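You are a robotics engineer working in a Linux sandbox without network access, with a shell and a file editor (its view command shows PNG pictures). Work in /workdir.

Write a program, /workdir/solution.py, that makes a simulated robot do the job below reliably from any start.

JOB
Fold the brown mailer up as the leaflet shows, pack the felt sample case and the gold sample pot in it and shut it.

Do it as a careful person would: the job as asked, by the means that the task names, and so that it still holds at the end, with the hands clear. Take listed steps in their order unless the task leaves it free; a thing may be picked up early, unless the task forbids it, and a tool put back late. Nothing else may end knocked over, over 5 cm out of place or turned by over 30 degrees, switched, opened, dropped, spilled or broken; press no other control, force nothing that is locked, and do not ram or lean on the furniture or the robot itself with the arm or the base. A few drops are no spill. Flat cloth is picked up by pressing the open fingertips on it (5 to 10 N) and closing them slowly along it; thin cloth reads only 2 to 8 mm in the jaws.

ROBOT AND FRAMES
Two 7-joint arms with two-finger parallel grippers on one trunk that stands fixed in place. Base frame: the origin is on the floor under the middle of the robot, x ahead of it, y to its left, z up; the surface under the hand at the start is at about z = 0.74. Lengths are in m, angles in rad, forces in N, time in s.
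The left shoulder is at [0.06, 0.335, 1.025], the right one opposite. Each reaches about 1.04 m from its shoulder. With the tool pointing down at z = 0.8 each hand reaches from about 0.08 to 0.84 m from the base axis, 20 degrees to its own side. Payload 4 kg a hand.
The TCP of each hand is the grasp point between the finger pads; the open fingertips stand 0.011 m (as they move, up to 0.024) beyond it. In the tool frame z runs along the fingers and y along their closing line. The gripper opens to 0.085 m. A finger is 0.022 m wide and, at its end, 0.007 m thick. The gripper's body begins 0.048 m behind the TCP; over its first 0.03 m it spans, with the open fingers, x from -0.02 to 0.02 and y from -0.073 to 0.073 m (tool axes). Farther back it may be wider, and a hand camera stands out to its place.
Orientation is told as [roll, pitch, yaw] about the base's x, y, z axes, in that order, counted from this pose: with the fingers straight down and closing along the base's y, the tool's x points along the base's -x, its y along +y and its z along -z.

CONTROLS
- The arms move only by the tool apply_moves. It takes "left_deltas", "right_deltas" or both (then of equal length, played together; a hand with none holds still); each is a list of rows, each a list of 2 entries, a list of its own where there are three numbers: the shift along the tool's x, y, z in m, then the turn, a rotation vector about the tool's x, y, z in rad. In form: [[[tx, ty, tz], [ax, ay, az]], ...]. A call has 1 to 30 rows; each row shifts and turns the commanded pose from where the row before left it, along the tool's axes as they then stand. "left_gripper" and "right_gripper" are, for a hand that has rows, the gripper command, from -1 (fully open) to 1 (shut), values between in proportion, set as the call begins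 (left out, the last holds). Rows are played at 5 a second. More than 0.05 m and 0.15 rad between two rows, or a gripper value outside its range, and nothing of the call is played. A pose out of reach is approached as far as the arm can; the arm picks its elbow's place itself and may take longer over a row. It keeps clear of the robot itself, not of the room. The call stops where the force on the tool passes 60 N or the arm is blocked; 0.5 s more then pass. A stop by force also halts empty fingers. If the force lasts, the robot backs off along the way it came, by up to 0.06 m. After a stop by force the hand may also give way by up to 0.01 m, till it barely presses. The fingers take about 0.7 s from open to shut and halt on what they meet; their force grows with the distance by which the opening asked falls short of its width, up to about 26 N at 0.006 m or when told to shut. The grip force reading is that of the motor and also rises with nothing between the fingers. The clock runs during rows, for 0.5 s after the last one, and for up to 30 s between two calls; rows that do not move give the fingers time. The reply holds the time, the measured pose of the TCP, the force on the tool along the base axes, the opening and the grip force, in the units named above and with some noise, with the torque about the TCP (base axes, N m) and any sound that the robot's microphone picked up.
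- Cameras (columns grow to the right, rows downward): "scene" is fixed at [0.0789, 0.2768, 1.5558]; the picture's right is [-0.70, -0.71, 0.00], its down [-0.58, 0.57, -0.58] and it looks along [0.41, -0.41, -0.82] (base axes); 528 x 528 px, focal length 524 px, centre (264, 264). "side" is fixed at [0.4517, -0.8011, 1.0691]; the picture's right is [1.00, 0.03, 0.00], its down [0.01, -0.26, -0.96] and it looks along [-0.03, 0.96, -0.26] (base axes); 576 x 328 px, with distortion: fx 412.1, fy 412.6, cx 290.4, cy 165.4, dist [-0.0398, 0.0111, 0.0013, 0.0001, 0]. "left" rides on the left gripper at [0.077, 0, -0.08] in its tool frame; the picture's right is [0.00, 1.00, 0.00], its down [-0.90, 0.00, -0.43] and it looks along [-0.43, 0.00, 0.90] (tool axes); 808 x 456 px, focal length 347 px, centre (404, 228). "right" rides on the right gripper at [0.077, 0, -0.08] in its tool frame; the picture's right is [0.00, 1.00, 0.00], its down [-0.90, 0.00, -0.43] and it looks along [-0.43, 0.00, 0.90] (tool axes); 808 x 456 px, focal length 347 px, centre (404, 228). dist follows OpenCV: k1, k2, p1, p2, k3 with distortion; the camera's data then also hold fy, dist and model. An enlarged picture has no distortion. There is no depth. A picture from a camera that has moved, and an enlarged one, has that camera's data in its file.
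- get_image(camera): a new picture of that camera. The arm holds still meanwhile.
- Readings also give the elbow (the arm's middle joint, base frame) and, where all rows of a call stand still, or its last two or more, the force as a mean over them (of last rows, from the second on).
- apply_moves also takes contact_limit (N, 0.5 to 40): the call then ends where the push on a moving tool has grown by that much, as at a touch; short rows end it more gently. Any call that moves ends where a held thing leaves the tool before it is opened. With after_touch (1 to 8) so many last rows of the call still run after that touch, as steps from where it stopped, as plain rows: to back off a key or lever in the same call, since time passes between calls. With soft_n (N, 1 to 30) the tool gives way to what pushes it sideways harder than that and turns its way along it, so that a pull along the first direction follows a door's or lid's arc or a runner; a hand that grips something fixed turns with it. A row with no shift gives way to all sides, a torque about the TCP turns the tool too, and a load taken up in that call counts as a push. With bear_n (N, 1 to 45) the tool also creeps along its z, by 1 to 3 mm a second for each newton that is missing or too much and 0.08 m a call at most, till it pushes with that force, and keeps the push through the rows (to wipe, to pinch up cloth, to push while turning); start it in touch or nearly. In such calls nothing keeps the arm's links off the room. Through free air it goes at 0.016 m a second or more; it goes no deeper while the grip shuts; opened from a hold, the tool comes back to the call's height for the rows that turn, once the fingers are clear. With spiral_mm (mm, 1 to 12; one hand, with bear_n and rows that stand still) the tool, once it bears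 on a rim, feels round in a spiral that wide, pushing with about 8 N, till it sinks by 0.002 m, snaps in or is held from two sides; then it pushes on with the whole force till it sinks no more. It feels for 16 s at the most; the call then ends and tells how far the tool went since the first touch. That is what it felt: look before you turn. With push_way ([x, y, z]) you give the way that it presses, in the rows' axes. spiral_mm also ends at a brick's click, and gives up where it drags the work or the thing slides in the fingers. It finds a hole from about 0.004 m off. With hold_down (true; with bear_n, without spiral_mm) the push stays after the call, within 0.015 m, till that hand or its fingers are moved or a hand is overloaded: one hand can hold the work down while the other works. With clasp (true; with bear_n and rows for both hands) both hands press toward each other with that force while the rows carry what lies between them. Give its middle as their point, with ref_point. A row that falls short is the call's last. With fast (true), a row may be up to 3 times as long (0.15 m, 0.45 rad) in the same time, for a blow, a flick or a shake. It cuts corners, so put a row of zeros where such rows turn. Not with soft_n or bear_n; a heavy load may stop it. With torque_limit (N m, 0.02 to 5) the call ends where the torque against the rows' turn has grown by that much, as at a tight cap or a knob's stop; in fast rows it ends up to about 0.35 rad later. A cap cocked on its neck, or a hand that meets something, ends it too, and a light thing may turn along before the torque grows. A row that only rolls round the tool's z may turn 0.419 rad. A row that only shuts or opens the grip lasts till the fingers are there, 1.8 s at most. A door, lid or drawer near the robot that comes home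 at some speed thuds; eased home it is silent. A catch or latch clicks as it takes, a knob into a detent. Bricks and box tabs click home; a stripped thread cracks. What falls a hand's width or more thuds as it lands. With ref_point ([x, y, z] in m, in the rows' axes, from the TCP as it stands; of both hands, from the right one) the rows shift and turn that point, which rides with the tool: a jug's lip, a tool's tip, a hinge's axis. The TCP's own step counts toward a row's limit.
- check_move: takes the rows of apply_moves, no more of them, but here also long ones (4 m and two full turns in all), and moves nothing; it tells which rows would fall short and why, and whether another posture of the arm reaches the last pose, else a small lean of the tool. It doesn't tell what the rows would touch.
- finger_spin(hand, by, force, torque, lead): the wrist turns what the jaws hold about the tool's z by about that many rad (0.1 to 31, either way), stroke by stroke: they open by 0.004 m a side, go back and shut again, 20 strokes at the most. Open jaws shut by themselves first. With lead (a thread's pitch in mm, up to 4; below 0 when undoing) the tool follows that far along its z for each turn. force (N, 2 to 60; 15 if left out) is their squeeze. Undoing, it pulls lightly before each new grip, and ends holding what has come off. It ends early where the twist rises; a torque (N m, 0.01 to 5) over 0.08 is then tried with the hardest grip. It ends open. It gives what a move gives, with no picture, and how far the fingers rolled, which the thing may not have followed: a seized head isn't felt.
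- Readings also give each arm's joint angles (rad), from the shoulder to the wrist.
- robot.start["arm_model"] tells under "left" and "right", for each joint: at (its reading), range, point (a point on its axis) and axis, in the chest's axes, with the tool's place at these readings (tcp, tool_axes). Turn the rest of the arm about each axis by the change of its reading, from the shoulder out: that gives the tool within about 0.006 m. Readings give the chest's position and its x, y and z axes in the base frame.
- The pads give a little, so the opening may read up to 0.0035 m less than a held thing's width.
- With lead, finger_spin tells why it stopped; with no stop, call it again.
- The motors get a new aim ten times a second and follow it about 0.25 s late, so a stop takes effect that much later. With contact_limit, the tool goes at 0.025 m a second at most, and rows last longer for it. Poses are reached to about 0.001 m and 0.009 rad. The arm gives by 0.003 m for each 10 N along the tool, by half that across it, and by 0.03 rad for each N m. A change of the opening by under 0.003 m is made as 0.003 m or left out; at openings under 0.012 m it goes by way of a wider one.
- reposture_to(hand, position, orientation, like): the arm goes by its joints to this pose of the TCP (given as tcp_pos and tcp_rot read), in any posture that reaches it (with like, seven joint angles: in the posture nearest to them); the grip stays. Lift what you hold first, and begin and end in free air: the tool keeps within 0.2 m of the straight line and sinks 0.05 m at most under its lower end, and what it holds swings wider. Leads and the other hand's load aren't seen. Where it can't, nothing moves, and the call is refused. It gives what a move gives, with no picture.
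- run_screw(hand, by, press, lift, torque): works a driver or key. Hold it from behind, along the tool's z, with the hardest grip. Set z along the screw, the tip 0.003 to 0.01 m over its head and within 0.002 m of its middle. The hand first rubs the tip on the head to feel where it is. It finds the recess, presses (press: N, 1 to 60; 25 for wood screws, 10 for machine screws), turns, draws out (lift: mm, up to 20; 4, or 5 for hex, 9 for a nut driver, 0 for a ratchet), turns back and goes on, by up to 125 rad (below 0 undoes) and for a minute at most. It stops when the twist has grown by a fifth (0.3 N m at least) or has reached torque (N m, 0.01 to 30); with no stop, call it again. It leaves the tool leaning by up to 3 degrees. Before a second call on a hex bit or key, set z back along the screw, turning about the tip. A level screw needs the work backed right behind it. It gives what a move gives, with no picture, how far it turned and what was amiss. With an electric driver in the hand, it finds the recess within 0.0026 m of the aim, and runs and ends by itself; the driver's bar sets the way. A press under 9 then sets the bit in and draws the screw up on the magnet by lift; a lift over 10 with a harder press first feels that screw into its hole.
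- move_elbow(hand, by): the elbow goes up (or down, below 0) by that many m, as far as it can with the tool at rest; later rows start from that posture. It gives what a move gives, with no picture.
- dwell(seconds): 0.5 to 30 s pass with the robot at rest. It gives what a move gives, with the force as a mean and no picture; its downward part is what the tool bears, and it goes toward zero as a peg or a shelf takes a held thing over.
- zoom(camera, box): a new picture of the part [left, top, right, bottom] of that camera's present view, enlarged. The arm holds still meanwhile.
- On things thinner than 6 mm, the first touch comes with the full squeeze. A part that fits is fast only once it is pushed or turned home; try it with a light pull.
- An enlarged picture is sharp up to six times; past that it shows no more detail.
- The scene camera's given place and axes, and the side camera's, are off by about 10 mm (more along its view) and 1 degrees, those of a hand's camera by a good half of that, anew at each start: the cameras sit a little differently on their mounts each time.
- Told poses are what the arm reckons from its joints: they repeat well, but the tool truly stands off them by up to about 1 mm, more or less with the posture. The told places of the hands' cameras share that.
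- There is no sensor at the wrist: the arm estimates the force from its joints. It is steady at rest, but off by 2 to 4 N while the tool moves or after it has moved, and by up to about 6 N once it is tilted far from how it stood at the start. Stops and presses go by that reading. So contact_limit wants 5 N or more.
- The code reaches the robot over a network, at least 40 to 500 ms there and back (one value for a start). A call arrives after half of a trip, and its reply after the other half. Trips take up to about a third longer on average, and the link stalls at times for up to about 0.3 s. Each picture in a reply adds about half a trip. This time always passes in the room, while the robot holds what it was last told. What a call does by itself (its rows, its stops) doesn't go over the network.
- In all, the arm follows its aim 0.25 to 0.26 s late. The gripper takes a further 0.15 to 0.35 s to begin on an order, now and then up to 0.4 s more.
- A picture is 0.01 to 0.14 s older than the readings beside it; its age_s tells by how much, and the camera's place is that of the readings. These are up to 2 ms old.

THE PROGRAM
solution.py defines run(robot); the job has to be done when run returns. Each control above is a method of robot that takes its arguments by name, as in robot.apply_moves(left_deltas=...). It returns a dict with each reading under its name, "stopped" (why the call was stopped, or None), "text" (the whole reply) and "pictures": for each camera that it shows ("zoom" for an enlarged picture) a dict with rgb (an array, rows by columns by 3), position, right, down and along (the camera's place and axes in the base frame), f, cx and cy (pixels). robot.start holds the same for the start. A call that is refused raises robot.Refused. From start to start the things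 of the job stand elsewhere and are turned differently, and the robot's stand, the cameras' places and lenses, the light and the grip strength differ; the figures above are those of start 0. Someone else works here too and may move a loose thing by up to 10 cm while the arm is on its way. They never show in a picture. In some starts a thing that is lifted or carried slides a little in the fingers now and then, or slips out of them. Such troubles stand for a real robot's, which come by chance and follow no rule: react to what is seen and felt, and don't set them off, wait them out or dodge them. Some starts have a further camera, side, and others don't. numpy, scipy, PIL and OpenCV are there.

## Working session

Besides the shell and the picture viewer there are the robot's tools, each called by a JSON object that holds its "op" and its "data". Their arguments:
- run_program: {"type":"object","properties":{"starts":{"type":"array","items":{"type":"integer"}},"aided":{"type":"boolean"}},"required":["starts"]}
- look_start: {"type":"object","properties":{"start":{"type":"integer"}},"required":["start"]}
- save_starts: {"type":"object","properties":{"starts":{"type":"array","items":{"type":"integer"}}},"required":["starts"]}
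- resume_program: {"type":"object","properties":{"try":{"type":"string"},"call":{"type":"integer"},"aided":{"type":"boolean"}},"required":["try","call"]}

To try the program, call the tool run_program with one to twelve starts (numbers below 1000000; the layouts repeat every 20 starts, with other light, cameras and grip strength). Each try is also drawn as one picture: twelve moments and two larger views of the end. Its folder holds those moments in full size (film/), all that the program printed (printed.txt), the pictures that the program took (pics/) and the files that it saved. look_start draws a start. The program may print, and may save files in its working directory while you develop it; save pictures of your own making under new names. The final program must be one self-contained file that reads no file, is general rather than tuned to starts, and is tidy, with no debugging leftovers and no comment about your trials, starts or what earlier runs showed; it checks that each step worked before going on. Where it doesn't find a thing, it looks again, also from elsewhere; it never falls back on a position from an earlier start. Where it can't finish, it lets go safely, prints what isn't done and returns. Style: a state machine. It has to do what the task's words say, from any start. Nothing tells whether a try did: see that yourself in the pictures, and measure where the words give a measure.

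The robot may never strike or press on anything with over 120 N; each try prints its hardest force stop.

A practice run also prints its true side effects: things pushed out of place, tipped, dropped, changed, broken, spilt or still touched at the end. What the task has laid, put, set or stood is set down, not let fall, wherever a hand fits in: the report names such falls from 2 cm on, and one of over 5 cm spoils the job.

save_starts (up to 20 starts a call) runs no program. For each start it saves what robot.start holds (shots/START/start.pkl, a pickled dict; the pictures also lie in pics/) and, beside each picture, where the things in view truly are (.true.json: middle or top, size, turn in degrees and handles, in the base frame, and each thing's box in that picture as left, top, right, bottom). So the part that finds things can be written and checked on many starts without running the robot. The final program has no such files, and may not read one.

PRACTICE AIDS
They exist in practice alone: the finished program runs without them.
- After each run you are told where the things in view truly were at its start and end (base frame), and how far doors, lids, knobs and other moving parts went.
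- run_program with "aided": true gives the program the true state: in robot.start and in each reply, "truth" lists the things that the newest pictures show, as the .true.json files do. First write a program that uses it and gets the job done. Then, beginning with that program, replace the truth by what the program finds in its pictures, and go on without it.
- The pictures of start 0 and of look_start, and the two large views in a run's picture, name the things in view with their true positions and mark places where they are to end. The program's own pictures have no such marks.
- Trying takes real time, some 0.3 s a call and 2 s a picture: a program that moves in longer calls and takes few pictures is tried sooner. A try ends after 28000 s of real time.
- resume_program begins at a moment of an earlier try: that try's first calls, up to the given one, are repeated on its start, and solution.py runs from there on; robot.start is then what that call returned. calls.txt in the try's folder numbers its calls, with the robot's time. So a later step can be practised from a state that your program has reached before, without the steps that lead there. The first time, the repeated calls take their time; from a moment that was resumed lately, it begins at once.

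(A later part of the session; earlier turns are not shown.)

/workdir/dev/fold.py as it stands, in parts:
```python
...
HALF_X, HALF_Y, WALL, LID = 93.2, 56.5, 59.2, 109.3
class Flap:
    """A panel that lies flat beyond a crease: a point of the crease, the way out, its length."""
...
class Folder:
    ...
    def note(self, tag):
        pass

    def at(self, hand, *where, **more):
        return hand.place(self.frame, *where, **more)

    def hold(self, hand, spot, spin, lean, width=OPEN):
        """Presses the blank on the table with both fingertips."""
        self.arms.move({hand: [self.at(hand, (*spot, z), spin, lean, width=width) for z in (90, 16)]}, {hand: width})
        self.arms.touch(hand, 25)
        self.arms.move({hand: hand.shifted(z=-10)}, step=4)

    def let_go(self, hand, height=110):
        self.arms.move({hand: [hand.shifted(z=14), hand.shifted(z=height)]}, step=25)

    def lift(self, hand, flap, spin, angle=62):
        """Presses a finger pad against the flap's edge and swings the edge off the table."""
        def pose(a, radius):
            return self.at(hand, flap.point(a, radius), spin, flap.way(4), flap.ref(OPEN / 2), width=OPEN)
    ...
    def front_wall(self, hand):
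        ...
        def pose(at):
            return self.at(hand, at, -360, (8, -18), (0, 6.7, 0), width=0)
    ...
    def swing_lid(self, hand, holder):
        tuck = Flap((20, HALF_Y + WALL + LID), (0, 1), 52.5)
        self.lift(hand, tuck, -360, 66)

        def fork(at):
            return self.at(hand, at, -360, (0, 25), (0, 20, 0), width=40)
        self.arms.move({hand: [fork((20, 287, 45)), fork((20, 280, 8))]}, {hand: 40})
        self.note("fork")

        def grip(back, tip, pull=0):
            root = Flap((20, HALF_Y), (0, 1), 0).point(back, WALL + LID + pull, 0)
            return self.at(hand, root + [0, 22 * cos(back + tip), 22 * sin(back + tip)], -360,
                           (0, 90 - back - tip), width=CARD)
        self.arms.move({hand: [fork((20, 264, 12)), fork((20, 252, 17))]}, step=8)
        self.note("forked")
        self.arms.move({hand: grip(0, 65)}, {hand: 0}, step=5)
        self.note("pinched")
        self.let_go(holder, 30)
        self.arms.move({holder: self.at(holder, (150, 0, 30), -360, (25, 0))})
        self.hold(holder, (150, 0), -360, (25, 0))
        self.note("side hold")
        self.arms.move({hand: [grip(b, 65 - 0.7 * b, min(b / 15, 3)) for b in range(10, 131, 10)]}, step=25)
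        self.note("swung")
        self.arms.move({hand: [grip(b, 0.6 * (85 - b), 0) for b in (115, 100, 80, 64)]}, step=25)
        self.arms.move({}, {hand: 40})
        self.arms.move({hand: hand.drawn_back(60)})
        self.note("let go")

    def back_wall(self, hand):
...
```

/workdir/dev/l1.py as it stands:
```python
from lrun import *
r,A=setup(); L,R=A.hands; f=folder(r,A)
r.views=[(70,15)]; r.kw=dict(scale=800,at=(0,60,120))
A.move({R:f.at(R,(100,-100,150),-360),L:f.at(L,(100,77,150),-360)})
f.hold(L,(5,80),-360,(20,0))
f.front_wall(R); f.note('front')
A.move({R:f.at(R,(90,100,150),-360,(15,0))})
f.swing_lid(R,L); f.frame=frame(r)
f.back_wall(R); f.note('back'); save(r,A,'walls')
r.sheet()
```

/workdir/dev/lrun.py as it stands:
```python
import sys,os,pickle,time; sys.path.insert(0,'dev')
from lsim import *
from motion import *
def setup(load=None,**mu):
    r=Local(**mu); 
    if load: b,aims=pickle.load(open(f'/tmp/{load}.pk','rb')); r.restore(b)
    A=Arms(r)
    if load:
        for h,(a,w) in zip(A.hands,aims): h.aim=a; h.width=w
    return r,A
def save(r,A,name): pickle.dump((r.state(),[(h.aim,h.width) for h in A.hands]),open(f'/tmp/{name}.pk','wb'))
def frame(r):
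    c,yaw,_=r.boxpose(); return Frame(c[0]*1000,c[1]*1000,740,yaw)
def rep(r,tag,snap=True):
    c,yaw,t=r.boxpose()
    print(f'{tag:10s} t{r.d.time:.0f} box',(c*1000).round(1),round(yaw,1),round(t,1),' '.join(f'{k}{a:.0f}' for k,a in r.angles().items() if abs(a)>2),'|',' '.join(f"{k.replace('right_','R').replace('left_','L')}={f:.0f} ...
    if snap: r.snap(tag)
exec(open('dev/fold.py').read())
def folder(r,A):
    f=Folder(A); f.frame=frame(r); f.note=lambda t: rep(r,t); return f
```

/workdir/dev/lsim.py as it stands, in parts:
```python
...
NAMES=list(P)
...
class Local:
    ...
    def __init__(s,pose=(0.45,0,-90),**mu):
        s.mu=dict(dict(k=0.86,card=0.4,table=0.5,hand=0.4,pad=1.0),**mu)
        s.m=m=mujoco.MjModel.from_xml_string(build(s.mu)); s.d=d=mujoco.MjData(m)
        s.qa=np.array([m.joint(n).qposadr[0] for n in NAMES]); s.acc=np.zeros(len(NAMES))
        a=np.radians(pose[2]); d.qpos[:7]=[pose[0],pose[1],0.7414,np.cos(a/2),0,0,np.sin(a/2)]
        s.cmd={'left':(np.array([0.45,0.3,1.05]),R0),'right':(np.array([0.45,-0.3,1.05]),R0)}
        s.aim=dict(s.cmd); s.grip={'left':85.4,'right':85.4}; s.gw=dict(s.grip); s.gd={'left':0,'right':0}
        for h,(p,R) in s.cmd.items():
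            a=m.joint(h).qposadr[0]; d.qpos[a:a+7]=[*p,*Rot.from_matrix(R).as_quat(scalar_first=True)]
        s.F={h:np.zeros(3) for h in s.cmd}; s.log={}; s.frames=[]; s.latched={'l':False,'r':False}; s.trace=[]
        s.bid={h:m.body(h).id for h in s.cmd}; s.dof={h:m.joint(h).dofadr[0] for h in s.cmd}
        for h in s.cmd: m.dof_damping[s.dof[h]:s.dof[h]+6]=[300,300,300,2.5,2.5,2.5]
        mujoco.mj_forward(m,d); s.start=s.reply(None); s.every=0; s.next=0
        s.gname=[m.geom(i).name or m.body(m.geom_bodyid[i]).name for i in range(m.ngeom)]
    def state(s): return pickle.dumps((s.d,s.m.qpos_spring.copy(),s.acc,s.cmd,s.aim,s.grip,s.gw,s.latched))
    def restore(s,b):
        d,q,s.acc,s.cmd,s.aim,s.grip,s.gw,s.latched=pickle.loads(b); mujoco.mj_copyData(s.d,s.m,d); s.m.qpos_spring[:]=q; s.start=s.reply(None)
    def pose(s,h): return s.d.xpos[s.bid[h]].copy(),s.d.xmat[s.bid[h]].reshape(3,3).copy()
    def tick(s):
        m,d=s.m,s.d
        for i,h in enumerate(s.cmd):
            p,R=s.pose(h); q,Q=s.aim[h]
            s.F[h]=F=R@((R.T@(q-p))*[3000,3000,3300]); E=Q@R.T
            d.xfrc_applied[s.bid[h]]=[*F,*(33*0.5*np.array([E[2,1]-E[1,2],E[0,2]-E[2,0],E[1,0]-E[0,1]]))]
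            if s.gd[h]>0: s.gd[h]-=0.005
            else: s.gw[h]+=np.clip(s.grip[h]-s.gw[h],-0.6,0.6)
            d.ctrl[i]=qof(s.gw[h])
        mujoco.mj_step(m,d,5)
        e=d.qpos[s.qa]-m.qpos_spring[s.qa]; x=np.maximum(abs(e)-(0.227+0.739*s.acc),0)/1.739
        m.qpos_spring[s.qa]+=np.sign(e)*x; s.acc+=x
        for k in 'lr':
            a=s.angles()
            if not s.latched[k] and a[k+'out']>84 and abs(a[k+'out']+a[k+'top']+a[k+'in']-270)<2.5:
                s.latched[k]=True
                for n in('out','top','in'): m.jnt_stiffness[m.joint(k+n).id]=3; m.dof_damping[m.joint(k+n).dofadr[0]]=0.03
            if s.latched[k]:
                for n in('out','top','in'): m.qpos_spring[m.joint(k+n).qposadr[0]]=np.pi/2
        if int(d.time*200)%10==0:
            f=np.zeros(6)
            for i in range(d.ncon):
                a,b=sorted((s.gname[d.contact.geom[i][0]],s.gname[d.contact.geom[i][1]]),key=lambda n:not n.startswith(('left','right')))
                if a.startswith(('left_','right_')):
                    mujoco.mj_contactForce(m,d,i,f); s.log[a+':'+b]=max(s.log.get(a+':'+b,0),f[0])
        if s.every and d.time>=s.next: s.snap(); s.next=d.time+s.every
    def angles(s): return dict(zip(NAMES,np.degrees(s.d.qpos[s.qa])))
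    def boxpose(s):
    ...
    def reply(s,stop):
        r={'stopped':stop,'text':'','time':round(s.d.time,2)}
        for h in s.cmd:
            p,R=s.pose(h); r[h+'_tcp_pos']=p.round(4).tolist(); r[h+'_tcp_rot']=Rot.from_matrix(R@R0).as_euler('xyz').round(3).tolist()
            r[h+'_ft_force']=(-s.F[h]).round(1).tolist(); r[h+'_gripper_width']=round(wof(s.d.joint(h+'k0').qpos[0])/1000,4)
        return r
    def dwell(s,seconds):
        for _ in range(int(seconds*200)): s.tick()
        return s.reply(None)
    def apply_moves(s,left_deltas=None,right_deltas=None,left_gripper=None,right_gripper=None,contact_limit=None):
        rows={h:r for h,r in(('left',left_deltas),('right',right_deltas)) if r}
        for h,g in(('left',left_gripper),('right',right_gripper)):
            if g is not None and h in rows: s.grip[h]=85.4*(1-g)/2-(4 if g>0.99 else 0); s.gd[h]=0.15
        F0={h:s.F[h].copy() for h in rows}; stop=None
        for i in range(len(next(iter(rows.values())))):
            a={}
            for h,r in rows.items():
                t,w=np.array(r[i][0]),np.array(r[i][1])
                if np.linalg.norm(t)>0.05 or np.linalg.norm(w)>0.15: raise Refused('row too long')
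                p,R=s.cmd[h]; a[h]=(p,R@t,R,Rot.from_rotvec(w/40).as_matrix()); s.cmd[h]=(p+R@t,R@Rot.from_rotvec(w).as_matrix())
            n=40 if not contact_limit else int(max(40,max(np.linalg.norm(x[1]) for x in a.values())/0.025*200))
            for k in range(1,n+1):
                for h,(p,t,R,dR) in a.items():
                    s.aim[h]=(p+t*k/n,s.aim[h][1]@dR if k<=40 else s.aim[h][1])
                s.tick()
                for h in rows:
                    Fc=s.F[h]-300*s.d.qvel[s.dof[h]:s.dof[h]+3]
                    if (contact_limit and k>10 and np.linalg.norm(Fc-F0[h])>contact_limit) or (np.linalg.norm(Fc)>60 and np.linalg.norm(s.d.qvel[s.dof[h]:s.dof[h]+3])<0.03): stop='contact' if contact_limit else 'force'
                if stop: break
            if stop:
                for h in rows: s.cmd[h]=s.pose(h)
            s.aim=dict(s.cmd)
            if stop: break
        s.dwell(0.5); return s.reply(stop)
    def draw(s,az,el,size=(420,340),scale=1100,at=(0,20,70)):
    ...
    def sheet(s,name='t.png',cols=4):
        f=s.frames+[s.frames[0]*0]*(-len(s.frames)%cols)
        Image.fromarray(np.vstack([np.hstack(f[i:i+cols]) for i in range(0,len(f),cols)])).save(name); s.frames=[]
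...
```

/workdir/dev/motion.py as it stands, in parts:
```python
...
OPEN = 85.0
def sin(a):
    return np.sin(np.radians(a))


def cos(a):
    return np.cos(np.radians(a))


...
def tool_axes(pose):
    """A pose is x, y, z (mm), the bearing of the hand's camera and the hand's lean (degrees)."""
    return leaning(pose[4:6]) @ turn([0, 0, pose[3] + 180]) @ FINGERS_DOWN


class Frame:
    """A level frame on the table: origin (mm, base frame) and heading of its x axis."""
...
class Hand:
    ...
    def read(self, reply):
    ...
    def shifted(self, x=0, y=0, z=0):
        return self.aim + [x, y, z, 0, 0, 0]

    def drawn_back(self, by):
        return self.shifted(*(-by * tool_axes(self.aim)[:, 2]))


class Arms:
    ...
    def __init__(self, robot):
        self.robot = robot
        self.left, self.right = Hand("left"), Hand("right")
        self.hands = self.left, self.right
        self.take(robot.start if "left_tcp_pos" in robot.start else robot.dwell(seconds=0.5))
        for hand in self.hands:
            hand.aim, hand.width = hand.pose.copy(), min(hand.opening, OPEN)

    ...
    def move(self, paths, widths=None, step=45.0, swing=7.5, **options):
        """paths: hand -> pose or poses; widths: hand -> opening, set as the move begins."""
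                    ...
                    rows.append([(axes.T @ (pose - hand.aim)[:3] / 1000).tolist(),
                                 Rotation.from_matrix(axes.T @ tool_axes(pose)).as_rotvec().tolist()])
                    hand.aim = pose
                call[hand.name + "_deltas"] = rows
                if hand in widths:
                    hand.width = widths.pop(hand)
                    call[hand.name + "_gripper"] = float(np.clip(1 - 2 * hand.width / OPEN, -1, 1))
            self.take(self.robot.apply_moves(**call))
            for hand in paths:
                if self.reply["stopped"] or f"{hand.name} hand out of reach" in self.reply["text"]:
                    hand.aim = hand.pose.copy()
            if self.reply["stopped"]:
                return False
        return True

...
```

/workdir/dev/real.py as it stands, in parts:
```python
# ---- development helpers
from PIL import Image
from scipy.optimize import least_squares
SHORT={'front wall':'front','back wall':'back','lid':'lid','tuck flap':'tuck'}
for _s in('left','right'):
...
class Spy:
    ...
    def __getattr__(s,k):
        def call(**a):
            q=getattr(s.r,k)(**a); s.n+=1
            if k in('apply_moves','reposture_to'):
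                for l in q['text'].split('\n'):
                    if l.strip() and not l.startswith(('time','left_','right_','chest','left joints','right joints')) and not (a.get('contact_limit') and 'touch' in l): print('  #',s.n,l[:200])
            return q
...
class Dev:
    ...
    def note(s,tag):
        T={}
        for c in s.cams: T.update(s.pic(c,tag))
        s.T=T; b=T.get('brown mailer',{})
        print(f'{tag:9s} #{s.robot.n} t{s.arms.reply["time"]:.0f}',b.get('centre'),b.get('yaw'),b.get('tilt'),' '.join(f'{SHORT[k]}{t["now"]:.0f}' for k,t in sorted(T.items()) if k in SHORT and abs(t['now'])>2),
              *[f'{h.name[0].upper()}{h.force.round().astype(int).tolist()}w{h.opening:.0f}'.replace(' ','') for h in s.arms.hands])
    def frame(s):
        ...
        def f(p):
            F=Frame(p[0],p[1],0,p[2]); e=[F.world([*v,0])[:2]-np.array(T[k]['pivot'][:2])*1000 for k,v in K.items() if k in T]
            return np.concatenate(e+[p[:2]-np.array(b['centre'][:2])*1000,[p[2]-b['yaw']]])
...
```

View /workdir/runs/020_start14/sheet.png

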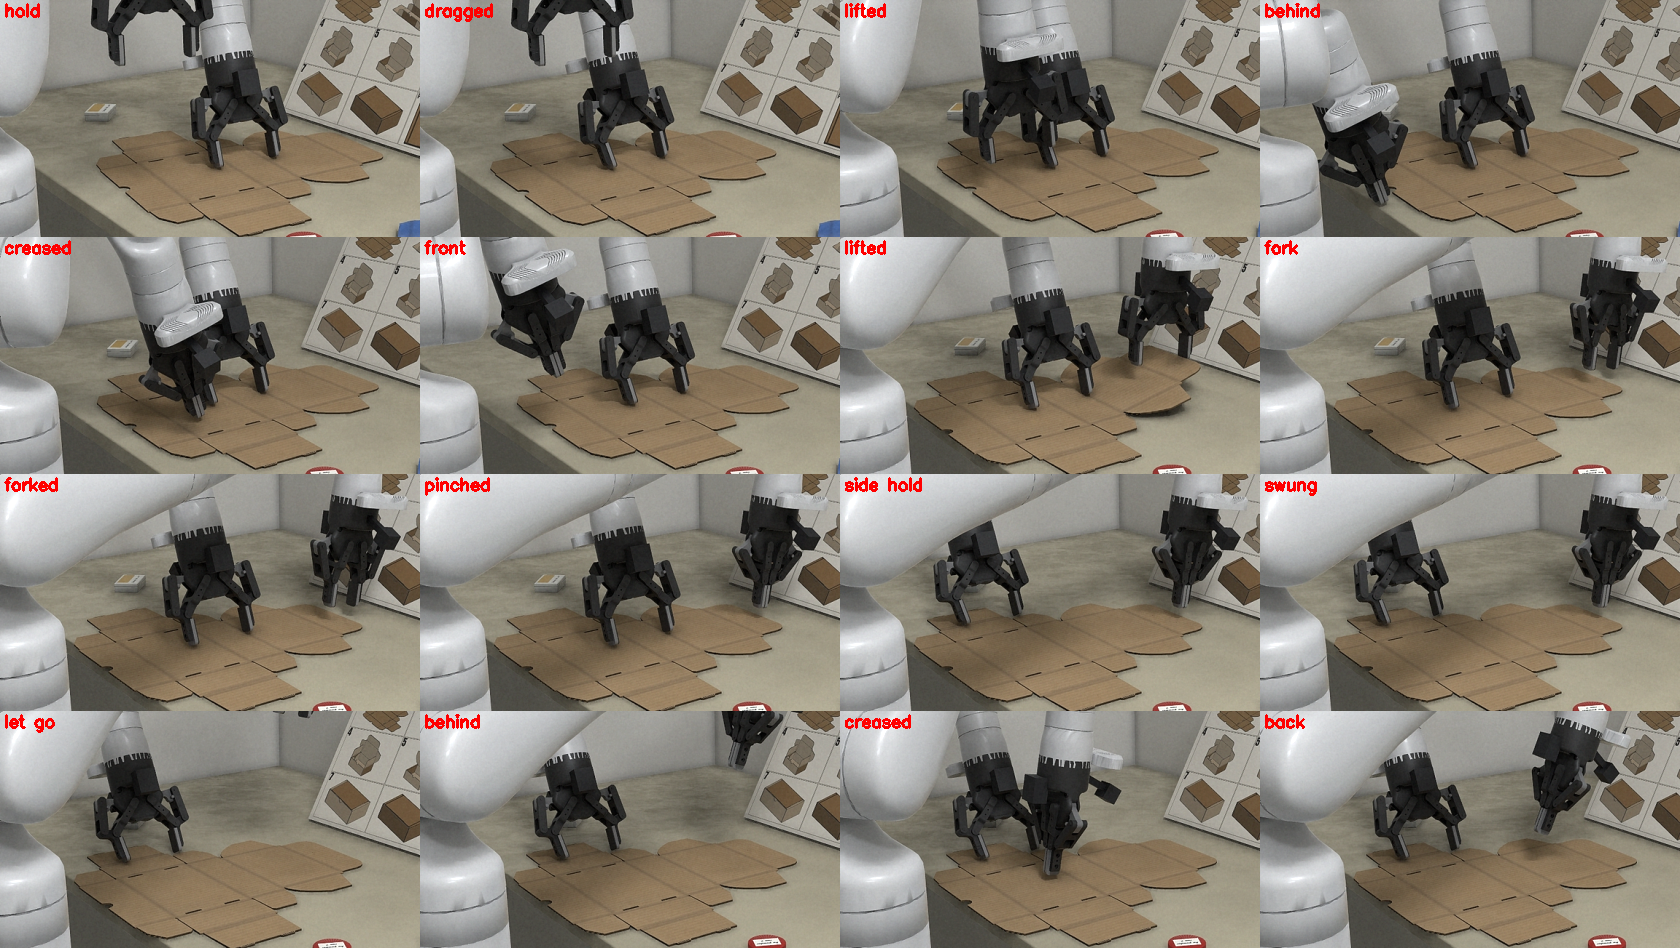

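```bash
cd /workdir; cat > dev/ik.py <<'E'
import numpy as np,pickle
from scipy.spatial.transform import Rotation as Rot
AM=pickle.load(open('/workdir/shots/0/start.pkl','rb'))['arm_model']
def rod(a,t):
    K=np.array([[0,-a[2],a[1]],[a[2],0,-a[0]],[-a[1],a[0],0]]); return np.eye(3)+np.sin(t)*K+(1-np.cos(t))*K@K
class Arm:
    def __init__(s,h):
        m=AM[h]; s.at=np.array(m['at']); s.q=s.at.copy(); s.rng=np.array(m['range']); s.pt=np.array(m['point'])+[0,0,1.025]; s.ax=np.array(m['axis']); s.ax/=np.linalg.norm(s.ax,axis=1)[:,None]
        s.tcp=np.array(m['tcp'])+[0,0,1.025]; s.R=Rot.from_matrix(np.array(m['tool_axes'])).as_matrix()
    def fk(s,q):
        R=np.eye(3);t=np.zeros(3);P=[];A=[]
        for i in range(7):
            P.append(R@s.pt[i]+t);A.append(R@s.ax[i]); r=rod(s.ax[i],q[i]-s.at[i]); t=t+R@(s.pt[i]-r@s.pt[i]); R=R@r
        return R@s.tcp+t,R@s.R,np.array(P),np.array(A)
    def follow(s,p,R,n=8):
        for k in range(n):
            c,C,P,A=s.fk(s.q); J=np.vstack([np.cross(A,c-P).T,0.3*A.T]); e=np.r_[p-c,0.3*Rot.from_matrix(R@C.T).as_rotvec()]
            lo,hi=s.q-s.rng[:,0],s.rng[:,1]-s.q
            g=np.maximum(0.4-lo,0)-np.maximum(0.4-hi,0); g[3]=0; g[2]+=0.03*(np.sign(s.at[2])*1.0-s.q[2])
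            W=np.ones(7)
            for _ in range(2):
                Jw=J*W; Ji=Jw.T@np.linalg.inv(Jw@Jw.T+1e-4*np.eye(6)); dq=W*(Ji@e+(np.eye(7)-Ji@Jw)@g*0.5*(k<n-3))
                W[(s.q+dq<s.rng[:,0])|(s.q+dq>s.rng[:,1])]=0
            s.q=np.clip(s.q+np.clip(dq,-.2,.2),*s.rng.T)
        c,C,P,A=s.fk(s.q); s.P=P
        return np.linalg.norm(p-c)+0.3*Rot.from_matrix(R@C.T).magnitude()
E
python3 - <<'E'
s=open('/workdir/dev/lsim.py').read()
s=s.replace("from PIL import Image\n","from PIL import Image\nfrom ik import Arm\n",1)
s=s.replace("s.F={h:np.zeros(3) for h in s.cmd};","s.arm={h:Arm(h) for h in s.cmd}; s.kin={}; s.F={h:np.zeros(3) for h in s.cmd};")
s=s.replace("s.gw,s.latched))","s.gw,s.latched,s.arm))").replace("s.gw,s.latched=pickle","s.gw,s.latched,s.arm=pickle")
s=s.replace("contact_limit=None):","contact_limit=None,bear_n=None,hold_down=None,push_way=None):")
s=s.replace("""            n=40 if not""","""            for h in rows:
                A=s.arm[h]; e=A.follow(*s.cmd[h]); H=h[0].upper()
                for k,val,bad in(('miss',e*1000,2),('reach',np.linalg.norm(A.P[5]-A.P[1])*1000,715),('q6',abs(np.degrees(A.q[5])),110),('q7',abs(np.degrees(A.q[6])),168),('near',300-A.P[5][0]*1000,100)):
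                    if val>bad: s.kin[H+k]=max(s.kin.get(H+k,0),val)
            n=40 if not""")
s=s.replace("""        s.dwell(0.5); return s.reply(stop)""","""        if bear_n:
            for _ in range(300):
                for h in rows:
                    p,R=s.cmd[h]; u=R@np.array(push_way or [0,0,1.]); s.cmd[h]=s.aim[h]=(p+u*np.clip((bear_n-s.F[h]@u)*0.002,-.02,.02)*0.005,R)
                s.tick()
        s.dwell(0.5); return s.reply(stop)""")
open('/workdir/dev/lsim.py','w').write(s)
s=open('/workdir/dev/lrun.py').read()
s=s.replace("(c*1000).round(1),","(c*1000).round().astype(int),").replace("if f>0.2)); r.log={}","if f>0.2),*[f'!{k}={v:.0f}' for k,v in r.kin.items()]); r.log={}; r.kin={}")
s=s.replace("def setup(load=None,**mu):\n    r=Local(**mu); ","def setup(load=None,pose=(0.37,0,-90),**mu):\n    r=Local(pose,**mu); ")
open('/workdir/dev/lrun.py','w').write(s)

s=open('/workdir/dev/motion.py').read()
s+='''
    def bear(self, hand, force, path=None, **options):
        """Presses straight down with this force, through the path and on after it."""
        way = (tool_axes(hand.aim).T @ [0, 0, -1]).tolist()
        self.move({hand: [hand.aim] * 3 if path is None else path}, bear_n=force, hold_down=True,
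                  push_way=way, **options)

    def ease_off(self, hand, by=35.0):
        """Takes a pressing hand up into free air, where its readings tell its commanded pose again."""
        self.move({hand: hand.shifted(z=by)}, step=15)
        hand.aim = hand.pose.copy()
'''
open('/workdir/dev/motion.py','w').write(s)
s=open('/workdir/dev/fold.py').read()
s=s.replace("        self.arms.move({hand: hand.shifted(z=-10)}, step=4)\n","        self.arms.bear(hand, force)\n").replace("spin, lean, width=OPEN):\n        \"\"\"Presses","spin, lean, width=OPEN, force=32):\n        \"\"\"Presses")
s=s.replace("""    def let_go(self, hand, height=110):
        self.arms.move({hand: [hand.shifted(z=14), hand.shifted(z=height)]}, step=25)

""","").replace("self.let_go(holder, 30)","self.arms.ease_off(holder, 45)")
s=s.replace("""            return self.at(hand, at, -360, (0, 25), (0, 20, 0), width=40)
        self.arms.move({hand: [fork((20, 287, 45)), fork((20, 280, 8))]}, {hand: 40})""","""            return self.at(hand, at, -360, (0, 12), (0, 30, 0), width=60)
        self.arms.move({hand: [fork((20, 287, 45)), fork((20, 280, 6))]}, {hand: 60})""")
s=s.replace("[fork((20, 264, 12)), fork((20, 252, 17))]","[fork((20, 264, 14)), fork((20, 254, 20))]").replace("grip(0, 65)","grip(0, 78)").replace("grip(b, 65 - 0.7 * b,","grip(b, 78 - 0.8 * b,")
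open('/workdir/dev/fold.py','w').write(s)
s=open('/workdir/dev/real.py').read()
s=s.replace("and not (a.get('contact_limit') and 'touch' in l)","and 'as much as was asked' not in l")
s=s.replace("w{h.opening:.0f}'","w{h.opening:.0f}e{(h.pose-h.aim)[:3].round().astype(int).tolist()}'")
open('/workdir/dev/real.py','w').write(s)
E
python3 dev/l1.py
cat > dev/t1.py <<'E'
def trial(d,f,A,L,R):
    f.frame=d.frame()
    A.move({R:f.at(R,(200,-100,200),-360),L:f.at(L,(100,77,200),-360)})
    f.hold(L,(5,80),-360,(20,0),force=15); d.note('hold'); print(L.pose.round(1))
    f.frame=Frame(425,0,740,-90); goal=f.at(L,(5,80,0),-360,(20,0)); goal[2]=L.aim[2]
    A.bear(L,15,goal,step=12,swing=3); d.note('dragged'); print(L.pose.round(1)); f.frame=d.frame()
    A.bear(L,32); d.note('hold')
    f.front_wall(R); f.note('front')
    A.move({R:f.at(R,(90,100,150),-360,(15,0))})
    A.bear(L,15,L.shifted(x=370-f.frame.origin[0]),step=12,swing=3); d.note('dragged'); A.bear(L,32); f.frame=d.frame()
    f.swing_lid(R,L); f.frame=d.frame()
    f.back_wall(R); f.note('back')
E
cat dev/motion.py dev/fold.py dev/real.py dev/t1.py > solution.py
```

```text
lifted     t21 box [371   0 741] -89.8 0.0 front58 | Lpad1:base=9 Lpad0:lid=8 Rpad0:table=5 Rpad0:front=14
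behind     t23 box [371   0 741] -89.8 0.0 front27 | Lpad1:base=8 Rpad0:front=8 Lpad0:lid=8 !Rnear=171
creased    t26 box [371   0 741] -89.8 0.0 front160 rfe-90 lfe-90 | Lpad1:base=8 Lpad0:lid=8 Rback1:front=3 Rpad1:front=33 Rpad0:front=5 !Rnear=157
front      t29 box [371   0 741] -89.8 0.0 front86 rfe-45 lfe-45 | Lpad1:base=8 Rpad0:front=2 Rpad1:front=10 Lpad0:lid=8 Rback1:front=1 !Rnear=139
lifted     t37 box [369   0 741] -90.0 0.0 front85 tuck62 rfe-45 lfe-45 | Lpad1:base=9 Lpad0:lid=9 Rpad1:table=13 Rpad1:tuck=19
fork       t39 box [369   0 741] -90.0 0.0 front85 tuck29 rfe-45 lfe-45 | Lpad1:base=8 Lpad0:lid=8 Rpad1:tuck=8
forked     t40 box [369   0 741] -90.0 0.0 front84 tuck49 rfe-45 lfe-45 | Lpad1:base=8 Lpad0:lid=8 Rpad1:tuck=4
pinched    t42 box [369   0 741] -90.0 0.0 front84 tuck78 rfe-45 lfe-45 | Lpad1:base=8 Lpad0:lid=8 Rpad1:tuck=10 Rpad0:tuck=12
side hold  t49 box [370   1 741] -90.1 0.0 front84 tuck78 rfe-45 lfe-45 | Lpad1:base=7 Lpad0:lid=7 Rpad0:tuck=27 Rpad1:tuck=35 Lpad0:lin=8 Lpad1:lin=7 Lpad1:ltop=3 Lpad0:ltop=1
swung      t55 box [369   2 753] -90.5 0.5 front84 back121 lid15 tuck-31 rfe-45 rout-3 lfe-45 lout-12 ltop5 lin7 | Rpad0:tuck=23 Rpad1:tuck=22 Lpad1:ltop=2 Lpad0:lin=8 Lpad1:lin=8 Lpad0:ltop=1
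let go     t59 box [369   0 741] -90.2 0.0 front84 back57 tuck19 rfe-45 lfe-45 | Rpad0:tuck=54 Rpad1:tuck=41 Lpad1:ltop=2 Lpad0:lin=9 Lpad1:lin=8
behind     t64 box [369   0 741] -90.2 0.0 front84 back57 tuck20 rfe-45 lfe-45 | Lpad0:lin=8 Lpad1:lin=8 !Rreach=721
creased    t67 box [368   0 741] -90.4 0.0 front83 back159 lid-10 tuck21 rfe-44 rbe-90 lfe-45 lbe-90 | Lpad0:lin=8 Lpad1:lin=9 Rblock:lid=11 Rpad0:back=11 Rpad1:back=11 Lpad0:lbe=1 Lpad1:ltop=1
back       t70 box [368   0 741] -90.5 0.0 front83 back84 lid13 tuck21 rfe-44 rbe-45 lfe-45 lbe-45 | Rpad0:back=3 Rpad1:back=3 Lpad1:ltop=2 Lpad0:lin=8 Lpad1:lin=8
```

{"op": "run_program", "data": {"starts": [14], "aided": true}}

```text
start 14: the program ran to its end; ended at 92 s after 63 calls; force stops 0; side effects: assay box left roll is still touched; assay box left inner is still touched; picture: runs/021_start14/film.png
truly, at the start (base frame, m): brown mailer middle [0.466, -0.018, 0.741], turned -97.0 degrees; felt sample case middle [0.491, 0.345, 0.748], turned 49.0 degrees; brown mailer inside top [0.47, -0.018, 0.743], turned -97.0 degrees; gold sample pot middle [0.426, -0.306, 0.748], turned 153.0 degrees; brown mailer left inner wall middle [0.488, 0.169, 0.741], turned to 0.0 degrees (shut 90.0, open 0.0); brown mailer left wall top middle [0.484, 0.137, 0.741], turned to 0.0 degrees (shut 90.0, open 0.0); brown mailer left outer wall middle [0.481, 0.105, 0.741], turned to -0.0 degrees (shut 90.0, open 0.0); brown mailer left back ear middle [0.564, 0.087, 0.741], turned to 0.0 degrees (shut 90.0, open 0.0); brown mailer left front ear middle [0.396, 0.106, 0.741], turned to -0.0 degrees (shut 90.0, open 0.0); brown mailer left lid wing middle [0.649, 0.066, 0.741], turned to 0.0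 degrees (shut 90.0, open 0.0); brown mailer right inner wall middle [0.445, -0.205, 0.741], turned to 0.0 degrees (shut 90.0, open 0.0); brown mailer right wall top middle [0.448, -0.172, 0.741], turned to 0.0 degrees (shut 90.0, open 0.0); brown mailer back wall middle [0.552, -0.028, 0.741], turned to -0.0 degrees (shut 90.0, open 0.0); brown mailer right outer wall middle [0.452, -0.14, 0.741], turned to -0.0 degrees (shut 90.0, open 0.0); brown mailer right back ear middle [0.537, -0.141, 0.741], turned to 0.0 degrees (shut 90.0, open 0.0); brown mailer front wall middle [0.381, -0.008, 0.741], turned to 0.0 degrees (shut 90.0, open 0.0)
truly, at the end (base frame, m): brown mailer middle [0.366, -0.006, 0.742], turned -90.0 degrees; felt sample case middle [0.491, 0.345, 0.748], turned 49.0 degrees; brown mailer inside top [0.37, -0.006, 0.743], turned -90.0 degrees; gold sample pot middle [0.426, -0.306, 0.748], turned 153.0 degrees; brown mailer left wall top middle [0.367, 0.149, 0.741], turned to -0.8 degrees (shut 90.0, open 0.0); brown mailer left outer wall middle [0.366, 0.117, 0.741], turned to -0.0 degrees (shut 90.0, open 0.0); brown mailer left inner wall middle [0.367, 0.182, 0.742], turned to 1.1 degrees (shut 90.0, open 0.0); brown mailer lid middle [0.464, -0.007, 0.847], turned to -0.2 degrees (shut 90.0, open 0.0); brown mailer left back ear middle [0.434, 0.108, 0.767], turned to -1.4 degrees (shut 90.0, open 0.0); brown mailer left front ear middle [0.296, 0.108, 0.767], turned to -16.3 degrees (shut 90.0, open 0.0); brown mailer back wall middle [0.433, -0.007, 0.769], turned to 68.5 degrees (shut 90.0, open 0.0); brown mailer tuck flap middle [0.487, -0.007, 0.924], turned to 15.4 degrees (shut 90.0, open 0.0); brown mailer left lid wing middle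 [0.465, 0.097, 0.848], turned to 0.3 degrees (shut 90.0, open 0.0); brown mailer right lid wing middle [0.464, -0.11, 0.848], turned to 0.8 degrees (shut 90.0, open 0.0); brown mailer right back ear middle [0.432, -0.122, 0.768], turned to -0.3 degrees (shut 90.0, open 0.0); brown mailer front wall middle [0.302, -0.006, 0.77], turned to 74.6 degrees (shut 90.0, open 0.0)
truly, parts that move: brown mailer left inner wall turns from 90 (shut) to 0 (open) degrees: 0 at the start, 0 to 1.8 on the way, 1.1 at the end; brown mailer left wall top turns from 90 (shut) to 0 (open) degrees: 0 at the start, -1 to 1.6 on the way, -0.8 at the end; brown mailer left outer wall turns from 90 (shut) to 0 (open) degrees: -0 at the start, -3.2 to 0.1 on the way, -0 at the end; brown mailer left back ear turns from 90 (shut) to 0 (open) degrees: 0 at the start, -10.2 to 0.3 on the way, -1.4 at the end; brown mailer left front ear turns from 90 (shut) to 0 (open) degrees: -0 at the start, -27.2 to 0.1 on the way, -16.3 at the end; brown mailer left lid wing turns from 90 (shut) to 0 (open) degrees: 0 at the start, 0 to 0.3 on the way, 0.3 at the end; brown mailer right inner wall turns from 90 (shut) to 0 (open) degrees: 0 at the start, 0 to 0 on the way, 0 at the end; brown mailer right wall top turns from 90 (shut) to 0 (open) degrees: 0 at the start, 0 to 0 on the way, -0 at the end
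frame [466.4 -17.7 -96.6]
hold      #9 t14 [0.467, -0.018, 0.741] -97.0 0  L[-5,3,16]w86e[1,0,0] R[1,0,-1]w85e[0,-1,1]
[548.4 -18.5 756.9  83.4   2.2  20. ]
dragged   #11 t17 [0.439, -0.003, 0.741] -92.0 0  L[5,-3,14]w86e[6,-3,-2] R[2,0,-1]w85e[0,-1,1]
[511.5   5.8 755.9  89.7  -1.4  20.3]
frame [439.1  -2.6 -92.3]
hold      #15 t19 [0.439, -0.003, 0.741] -92.0 0  L[1,1,32]w87e[7,-3,-2] R[2,0,-1]w85e[0,-1,1]
lifted    #19 t28 [0.44, -0.003, 0.741] -92.0 0 front55 L[2,0,31]w87e[8,-3,-2] R[-11,-2,8]w86e[-6,0,2]
behind    #22 t31 [0.44, -0.003, 0.741] -92.0 0 front24 L[2,0,31]w87e[8,-3,-2] R[0,-1,0]w0e[-1,0,0]
creased   #24 t35 [0.44, -0.003, 0.741] -92.0 0 front148 lfe-27 rfe-27 L[2,0,31]w87e[8,-3,-2] R[-14,-6,26]w0e[-6,0,12]
front     #26 t38 [0.44, -0.003, 0.741] -92.0 0 front76 lfe-16 rfe-16 L[2,0,31]w87e[8,-3,-2] R[-1,-1,1]w0e[1,1,-1]
dragged   #29 t42 [0.371, -0.005, 0.741] -90.0 0 front75 lfe-16 L[4,1,12]w86e[7,0,-2] R[0,-2,-2]w0e[1,0,0]
frame [370.6  -5.2 -89.7]
lifted    #36 t52 [0.366, -0.005, 0.741] -90.0 0 front75 lfe-16 tuck52 L[-2,4,32]w87e[4,-2,-2] R[7,-3,2]w86e[7,-3,3]
fork      #39 t55 [0.366, -0.005, 0.741] -90.0 0 front75 lfe-16 tuck23 L[-2,4,32]w87e[4,-2,-2] R[0,1,2]w60e[1,1,3]
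forked    #41 t57 [0.366, -0.005, 0.741] -90.0 0 front75 lfe-16 tuck40 L[-2,4,32]w87e[4,-2,-2] R[8,-1,3]w61e[5,0,4]
pinched   #43 t58 [0.366, -0.005, 0.741] -90.0 0 front75 lfe-16 tuck76 L[-2,4,32]w87e[4,-2,-2] R[-4,-4,8]w3e[-2,-1,5]
  # 44 stopped in row 4 (left hand): the held thing left the tool; the commanded pose is now the measured one
side hold #49 t66 [0.367, -0.006, 0.742] -90.0 0 front75 lfe-16 tuck76 L[-1,3,32]w86e[0,0,-1] R[3,0,0]w3e[-1,1,6]
swung     #51 t72 [0.367, -0.006, 0.745] -90.0 0 back124 front75 lbe-4 lfe-16 lout-3 lid6 rfe-16 tuck-26 L[-1,3,32]w86e[0,0,-1] R[1,0,0]w3e[1,1,10]
let go    #55 t79 [0.367, -0.006, 0.742] -90.0 0 back58 front75 lfe-16 tuck4 L[-1,2,31]w86e[0,0,-1] R[0,-2,-2]w40e[2,2,6]
frame [367.3  -6.1 -89.9]
behind    #59 t85 [0.366, -0.006, 0.742] -90.0 0 back56 front75 lfe-16 tuck16 L[-2,1,31]w86e[0,-1,-1] R[0,-2,1]w0e[-1,2,8]
creased   #61 t89 [0.366, -0.006, 0.741] -90.0 0 back142 front75 lbe-10 lfe-16 rbe-7 tuck16 L[-2,2,31]w86e[0,-1,-2] R[4,-4,19]w0e[4,2,19]
back      #63 t92 [0.366, -0.006, 0.742] -90.0 0 back68 front75 lfe-16 tuck15 L[-2,2,30]w86e[0,-1,-2] R[-2,-1,-1]w0e[-1,1,7]
```

View /workdir/runs/021_start14/sheet.png

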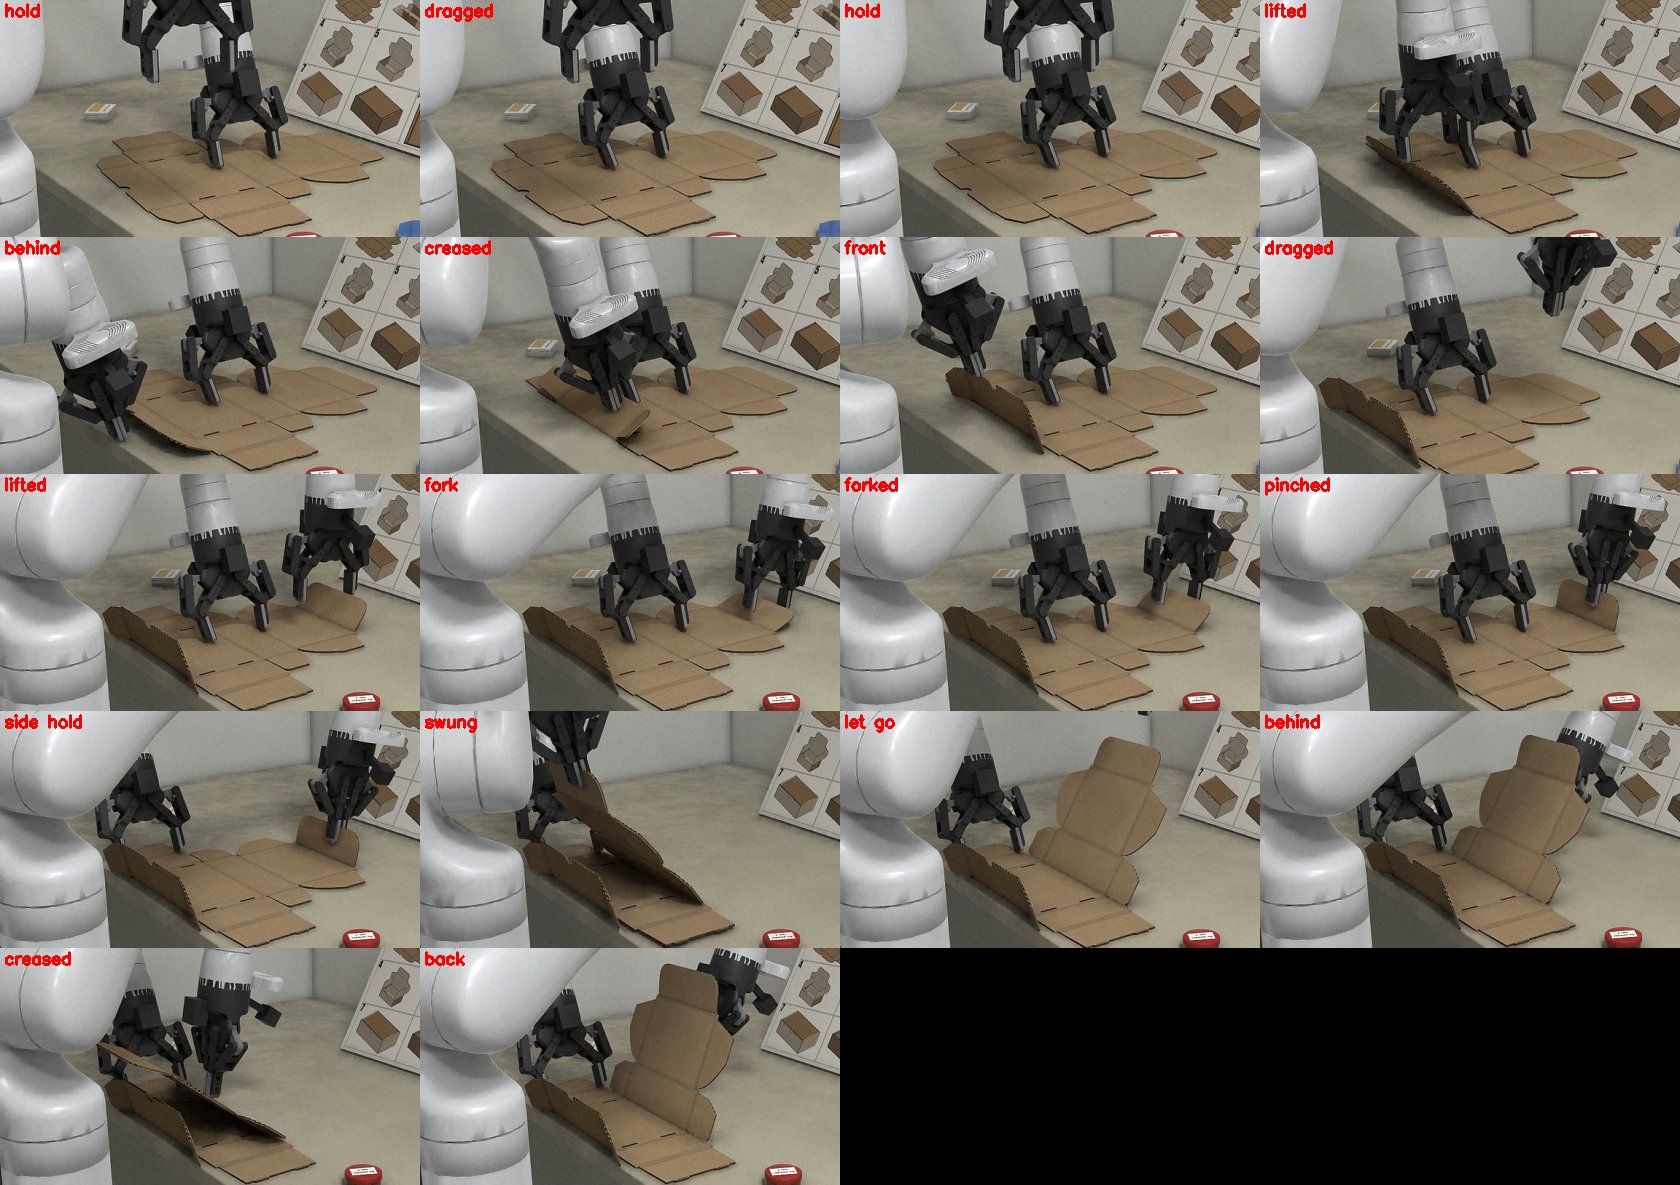

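```bash
cd /workdir; python3 - <<'E'
s=open('/workdir/dev/lsim.py').read()
s=s.replace("""        e=d.qpos[s.qa]-m.qpos_spring[s.qa]; x=np.maximum(abs(e)-(0.227+0.739*s.acc),0)/1.739
        m.qpos_spring[s.qa]+=np.sign(e)*x; s.acc+=x
""","""        q=d.qpos[s.qa]; s.acc=np.maximum(s.acc,abs(q)); y=np.maximum(0.227,0.13+0.425*s.acc)
        m.qpos_spring[s.qa]=np.clip(m.qpos_spring[s.qa],q-y,q+y)
""").replace("[3000,3000,3300]","[2200,2200,2300]").replace("[300,300,300,2.5","[220,220,220,2.5").replace("s.F[h]-300*","s.F[h]-220*")
s=s.replace("""        for k in 'lr':
            a=s.angles()
""","""        a=s.angles()
        for k in 'lr':
""")
s=s.replace("    def angles(s)","""    def put(s,**ang):
        for n,a in ang.items():
            i=NAMES.index(n); s.d.qpos[s.qa[i]]=s.m.qpos_spring[s.qa[i]]=np.radians(a); s.acc[i]=np.radians(abs(a)/0.575+13) if a else 0
    def angles(s)""")
open('/workdir/dev/lsim.py','w').write(s)
s=open('/workdir/dev/motion.py').read()
s=s.replace("""            for hand in paths:
                if self.reply["stopped"] or""","""            for hand in self.hands:
                if self.reply["stopped"] or""")
s=s.replace("""        self.move({hand: hand.shifted(z=by)}, step=15)
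        hand.aim = hand.pose.copy()
""","""        self.travel({hand: hand.shifted(z=by)}, step=15)

    def travel(self, paths, widths=None, **options):
        \"\"\"A move that ends in free air, where the readings tell the commanded pose again.\"\"\"
        goals = {hand: np.reshape(poses, (-1, 6))[-1] for hand, poses in paths.items()}
        self.move(paths, widths, **options)
        for _ in range(2):
            missed = {hand: goal for hand, goal in goals.items() if np.linalg.norm((hand.pose - goal)[:3]) > 1.8}
            if not missed:
                return True
            for hand in missed:
                hand.aim = hand.pose.copy()
            self.move(missed)
        return all(np.linalg.norm((hand.pose - goal)[:3]) < 4 for hand, goal in goals.items())
""")
open('/workdir/dev/motion.py','w').write(s)
s=open('/workdir/dev/fold.py').read()
s+='''
    def hold_base(self, hand):
        self.hold(hand, (22, -13), -360, (22, 0), width=34)

    def ears(self, hand):
        def pose(at, lean):
            return self.at(hand, at, -90, lean, width=0)

        def around(way, angle, lean):
            return pose((90 + 38 * cos(angle), way * (HALF_Y - 38 * sin(angle)), 9), lean)
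        self.arms.travel({hand: [pose((130, -105, 100), (25, 0)), pose((108, -108, 12), (25, 0))]}, {hand: 0})
        self.note("ear start")
        self.arms.move({hand: [around(-1, a, (25, -8)) for a in range(-30, 121, 15)]}, step=15)
        self.note("front ear")
        self.arms.move({hand: [pose((100, -8, 9), (25, -8)), pose((170, 0, 20), (40, 0)), pose((165, 100, 14), (50, 0)), pose((108, 108, 12), (52, 0))]})
        self.note("ear start")
        self.arms.move({hand: [around(1, a, (np.interp(a, (60, 110), (52, 30)), np.interp(a, (30, 90), (0, -12)))) for a in range(-30, 121, 15)]}, step=15)
        self.note("back ear")
        self.arms.move({hand: [pose((100, 8, 9), (30, -12)), pose((170, 0, 30), (20, -5))]})

    def side(self, hand):
        flap = Flap((155.7, 0), (1, 0), 60.6)
        self.lift(hand, flap, -90, 80)

        def pose(x, z, lean, width=0):
            return self.at(hand, (x, 0, z), -90, (lean, -10), (-width / 2 - 6.7, 0, 0), width=width)
        self.arms.travel({hand: [pose(225, 40, 25), pose(218, 10, 25)]}, {hand: 0})
        self.note("behind")
        self.arms.move({hand: [pose(190, 14, 25), pose(172, 45, 25), pose(145, 72, 25)]}, step=12)
        self.note("up")
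        self.arms.move({hand: [pose(110, 90, 20), pose(80, 92, 12)]}, step=12)
        self.note("up")
        self.arms.move({hand: [pose(50, 80, 5, 44)]}, {hand: 44}, step=12)
        self.note("over")
        self.arms.move({hand: [pose(46, 55, 0, 44), pose(48, 35, 0, 44)]}, step=10)
        self.note("down")
        self.arms.move({hand: [pose(50, 18, 0, 44)]}, step=10)
        self.note("down")
        self.arms.move({hand: [self.at(hand, (89.8, 0, 12), -90, (0, -10), width=10)]}, {hand: 0}, step=3)
        self.note("pinch")
        self.arms.move({}, {hand: 30})
        self.arms.travel({hand: hand.drawn_back(70)})
        self.note("rolled")
'''
open('/workdir/dev/fold.py','w').write(s)
E
cat > dev/l2.py <<'E'
from lrun import *
r,A=setup(); L,R=A.hands; f=folder(r,A)
r.put(front=80,back=80,tuck=15,rfe=-30,lfe=-30,rbe=-30,lbe=-30)
r.views=[(25,20)]; r.kw=dict(scale=1100,at=(60,0,90))
A.move({R:f.at(R,(150,-60,150),-90),L:f.at(L,(80,-20,150),-360,(20,0))})
f.hold_base(L); f.ears(R); f.note('ears'); save(r,A,'ears'); f.side(R)
r.sheet()
E
time python3 dev/l2.py
```

```text
ear start  t16 box [369   0 741] -90.0 0.0 front80 back80 tuck15 rfe-28 rbe-30 lfe-28 lbe-31 | Lcoup1:front=5 Lpad1:base=9 Lpad0:base=21 !Rmiss=23
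front ear  t19 box [369   0 741] -89.9 0.0 front79 back80 lid-2 tuck15 rfe135 rbe-30 lfe-28 lbe-31 | Lpad0:base=10 Lpad1:base=8 Lcoup1:front=2 Rpad1:rfe=1 Rpad0:rfe=2 Rback0:rfe=1 Rcoup0:rfe=2 !Rmiss=40
ear start  t21 box [369   0 741] -89.9 0.0 front79 back80 lid-2 tuck15 rfe72 rbe-30 lfe-28 lbe-31 | Lpad0:base=10 Lpad1:base=8 Lcoup1:front=1 Rpad0:rfe=1 Rback0:rfe=1
back ear   t24 box [369   0 741] -89.9 0.0 front79 back84 tuck15 rfe71 rbe135 lfe-27 lbe-30 | Lpad0:base=10 Lpad1:base=9 Lcoup1:front=1 Rpad0:rbe=2
ears       t25 box [369   0 741] -89.9 0.0 front79 back80 tuck15 rfe71 rbe71 lfe-27 lbe-30 | Lpad0:base=10 Lpad1:base=9 Lcoup1:front=1 Rpad0:rbe=2 Rback0:rbe=0
lifted     t32 box [369   1 741] -89.8 0.0 front80 back80 tuck15 rfe86 rbe86 rout77 rtop-38 rin-47 lfe-28 lbe-30 | Lpad0:base=11 Lpad1:base=9 Lcoup1:front=1 Rpad1:table=6 Rpad1:rin=7 Rpad0:rout=2
behind     t35 box [369   1 741] -89.8 0.0 front80 back80 tuck15 rfe72 rbe72 rout35 rtop-15 rin-20 lfe-28 lbe-30 | Lpad0:base=11 Lpad1:base=9 Lcoup1:front=1 Rpad1:rin=2
up         t38 box [369   1 741] -89.8 0.0 front80 back80 tuck15 rfe83 rbe83 rout63 rin-8 lfe-28 lbe-30 | Lpad0:base=11 Lpad1:base=9 Lcoup1:front=0 Rback0:rin=1 Rfoll0:rin=2
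up         t40 box [369   1 741] -89.8 0.0 front80 back80 tuck15 rfe89 rbe89 rout90 rtop22 lfe-28 lbe-30 | Lpad0:base=10 Lpad1:base=9 Rback0:rin=1 Rfoll0:rin=4 Lcoup1:front=0 Rpad0:rin=1
over       t40 box [369   1 741] -89.8 0.0 front80 back80 tuck15 rfe89 rbe89 rout90 rtop60 rin10 lfe-28 lbe-30 | Lpad0:base=10 Lpad1:base=9 Rpad0:rin=2 Lcoup1:front=0
down       t42 box [369   1 741] -89.8 0.0 front80 back80 tuck15 rfe89 rbe89 rout86 rtop72 rin63 lfe-28 lbe-30 | Lpad0:base=11 Lpad1:base=10 Rpad0:rin=2
down       t43 box [369   1 741] -89.7 0.0 front80 back80 tuck15 rfe89 rbe89 rout87 rtop78 rin71 lfe-29 lbe-30 | Lpad0:base=11 Lpad1:base=9 Rpad0:rin=2 Lcoup1:front=1
pinch      t44 box [369   1 741] -89.7 0.0 front80 back81 tuck15 rfe89 rbe89 rout90 rtop90 rin91 lfe-29 lbe-30 | Lpad0:base=22 Lpad1:base=9 Lcoup1:front=6 Rpad0:rin=25 Rpad1:rout=16
rolled     t46 box [369   1 741] -89.8 0.0 front80 back81 tuck15 rfe89 rbe89 rout89 rtop90 rin90 lfe-29 lbe-30 | Lpad0:base=21 Lpad1:base=10 Lcoup1:front=5 Rpad1:rout=14 Rpad0:rin=19
real	0m12.163s
user	0m11.985s
sys	0m0.152s
```

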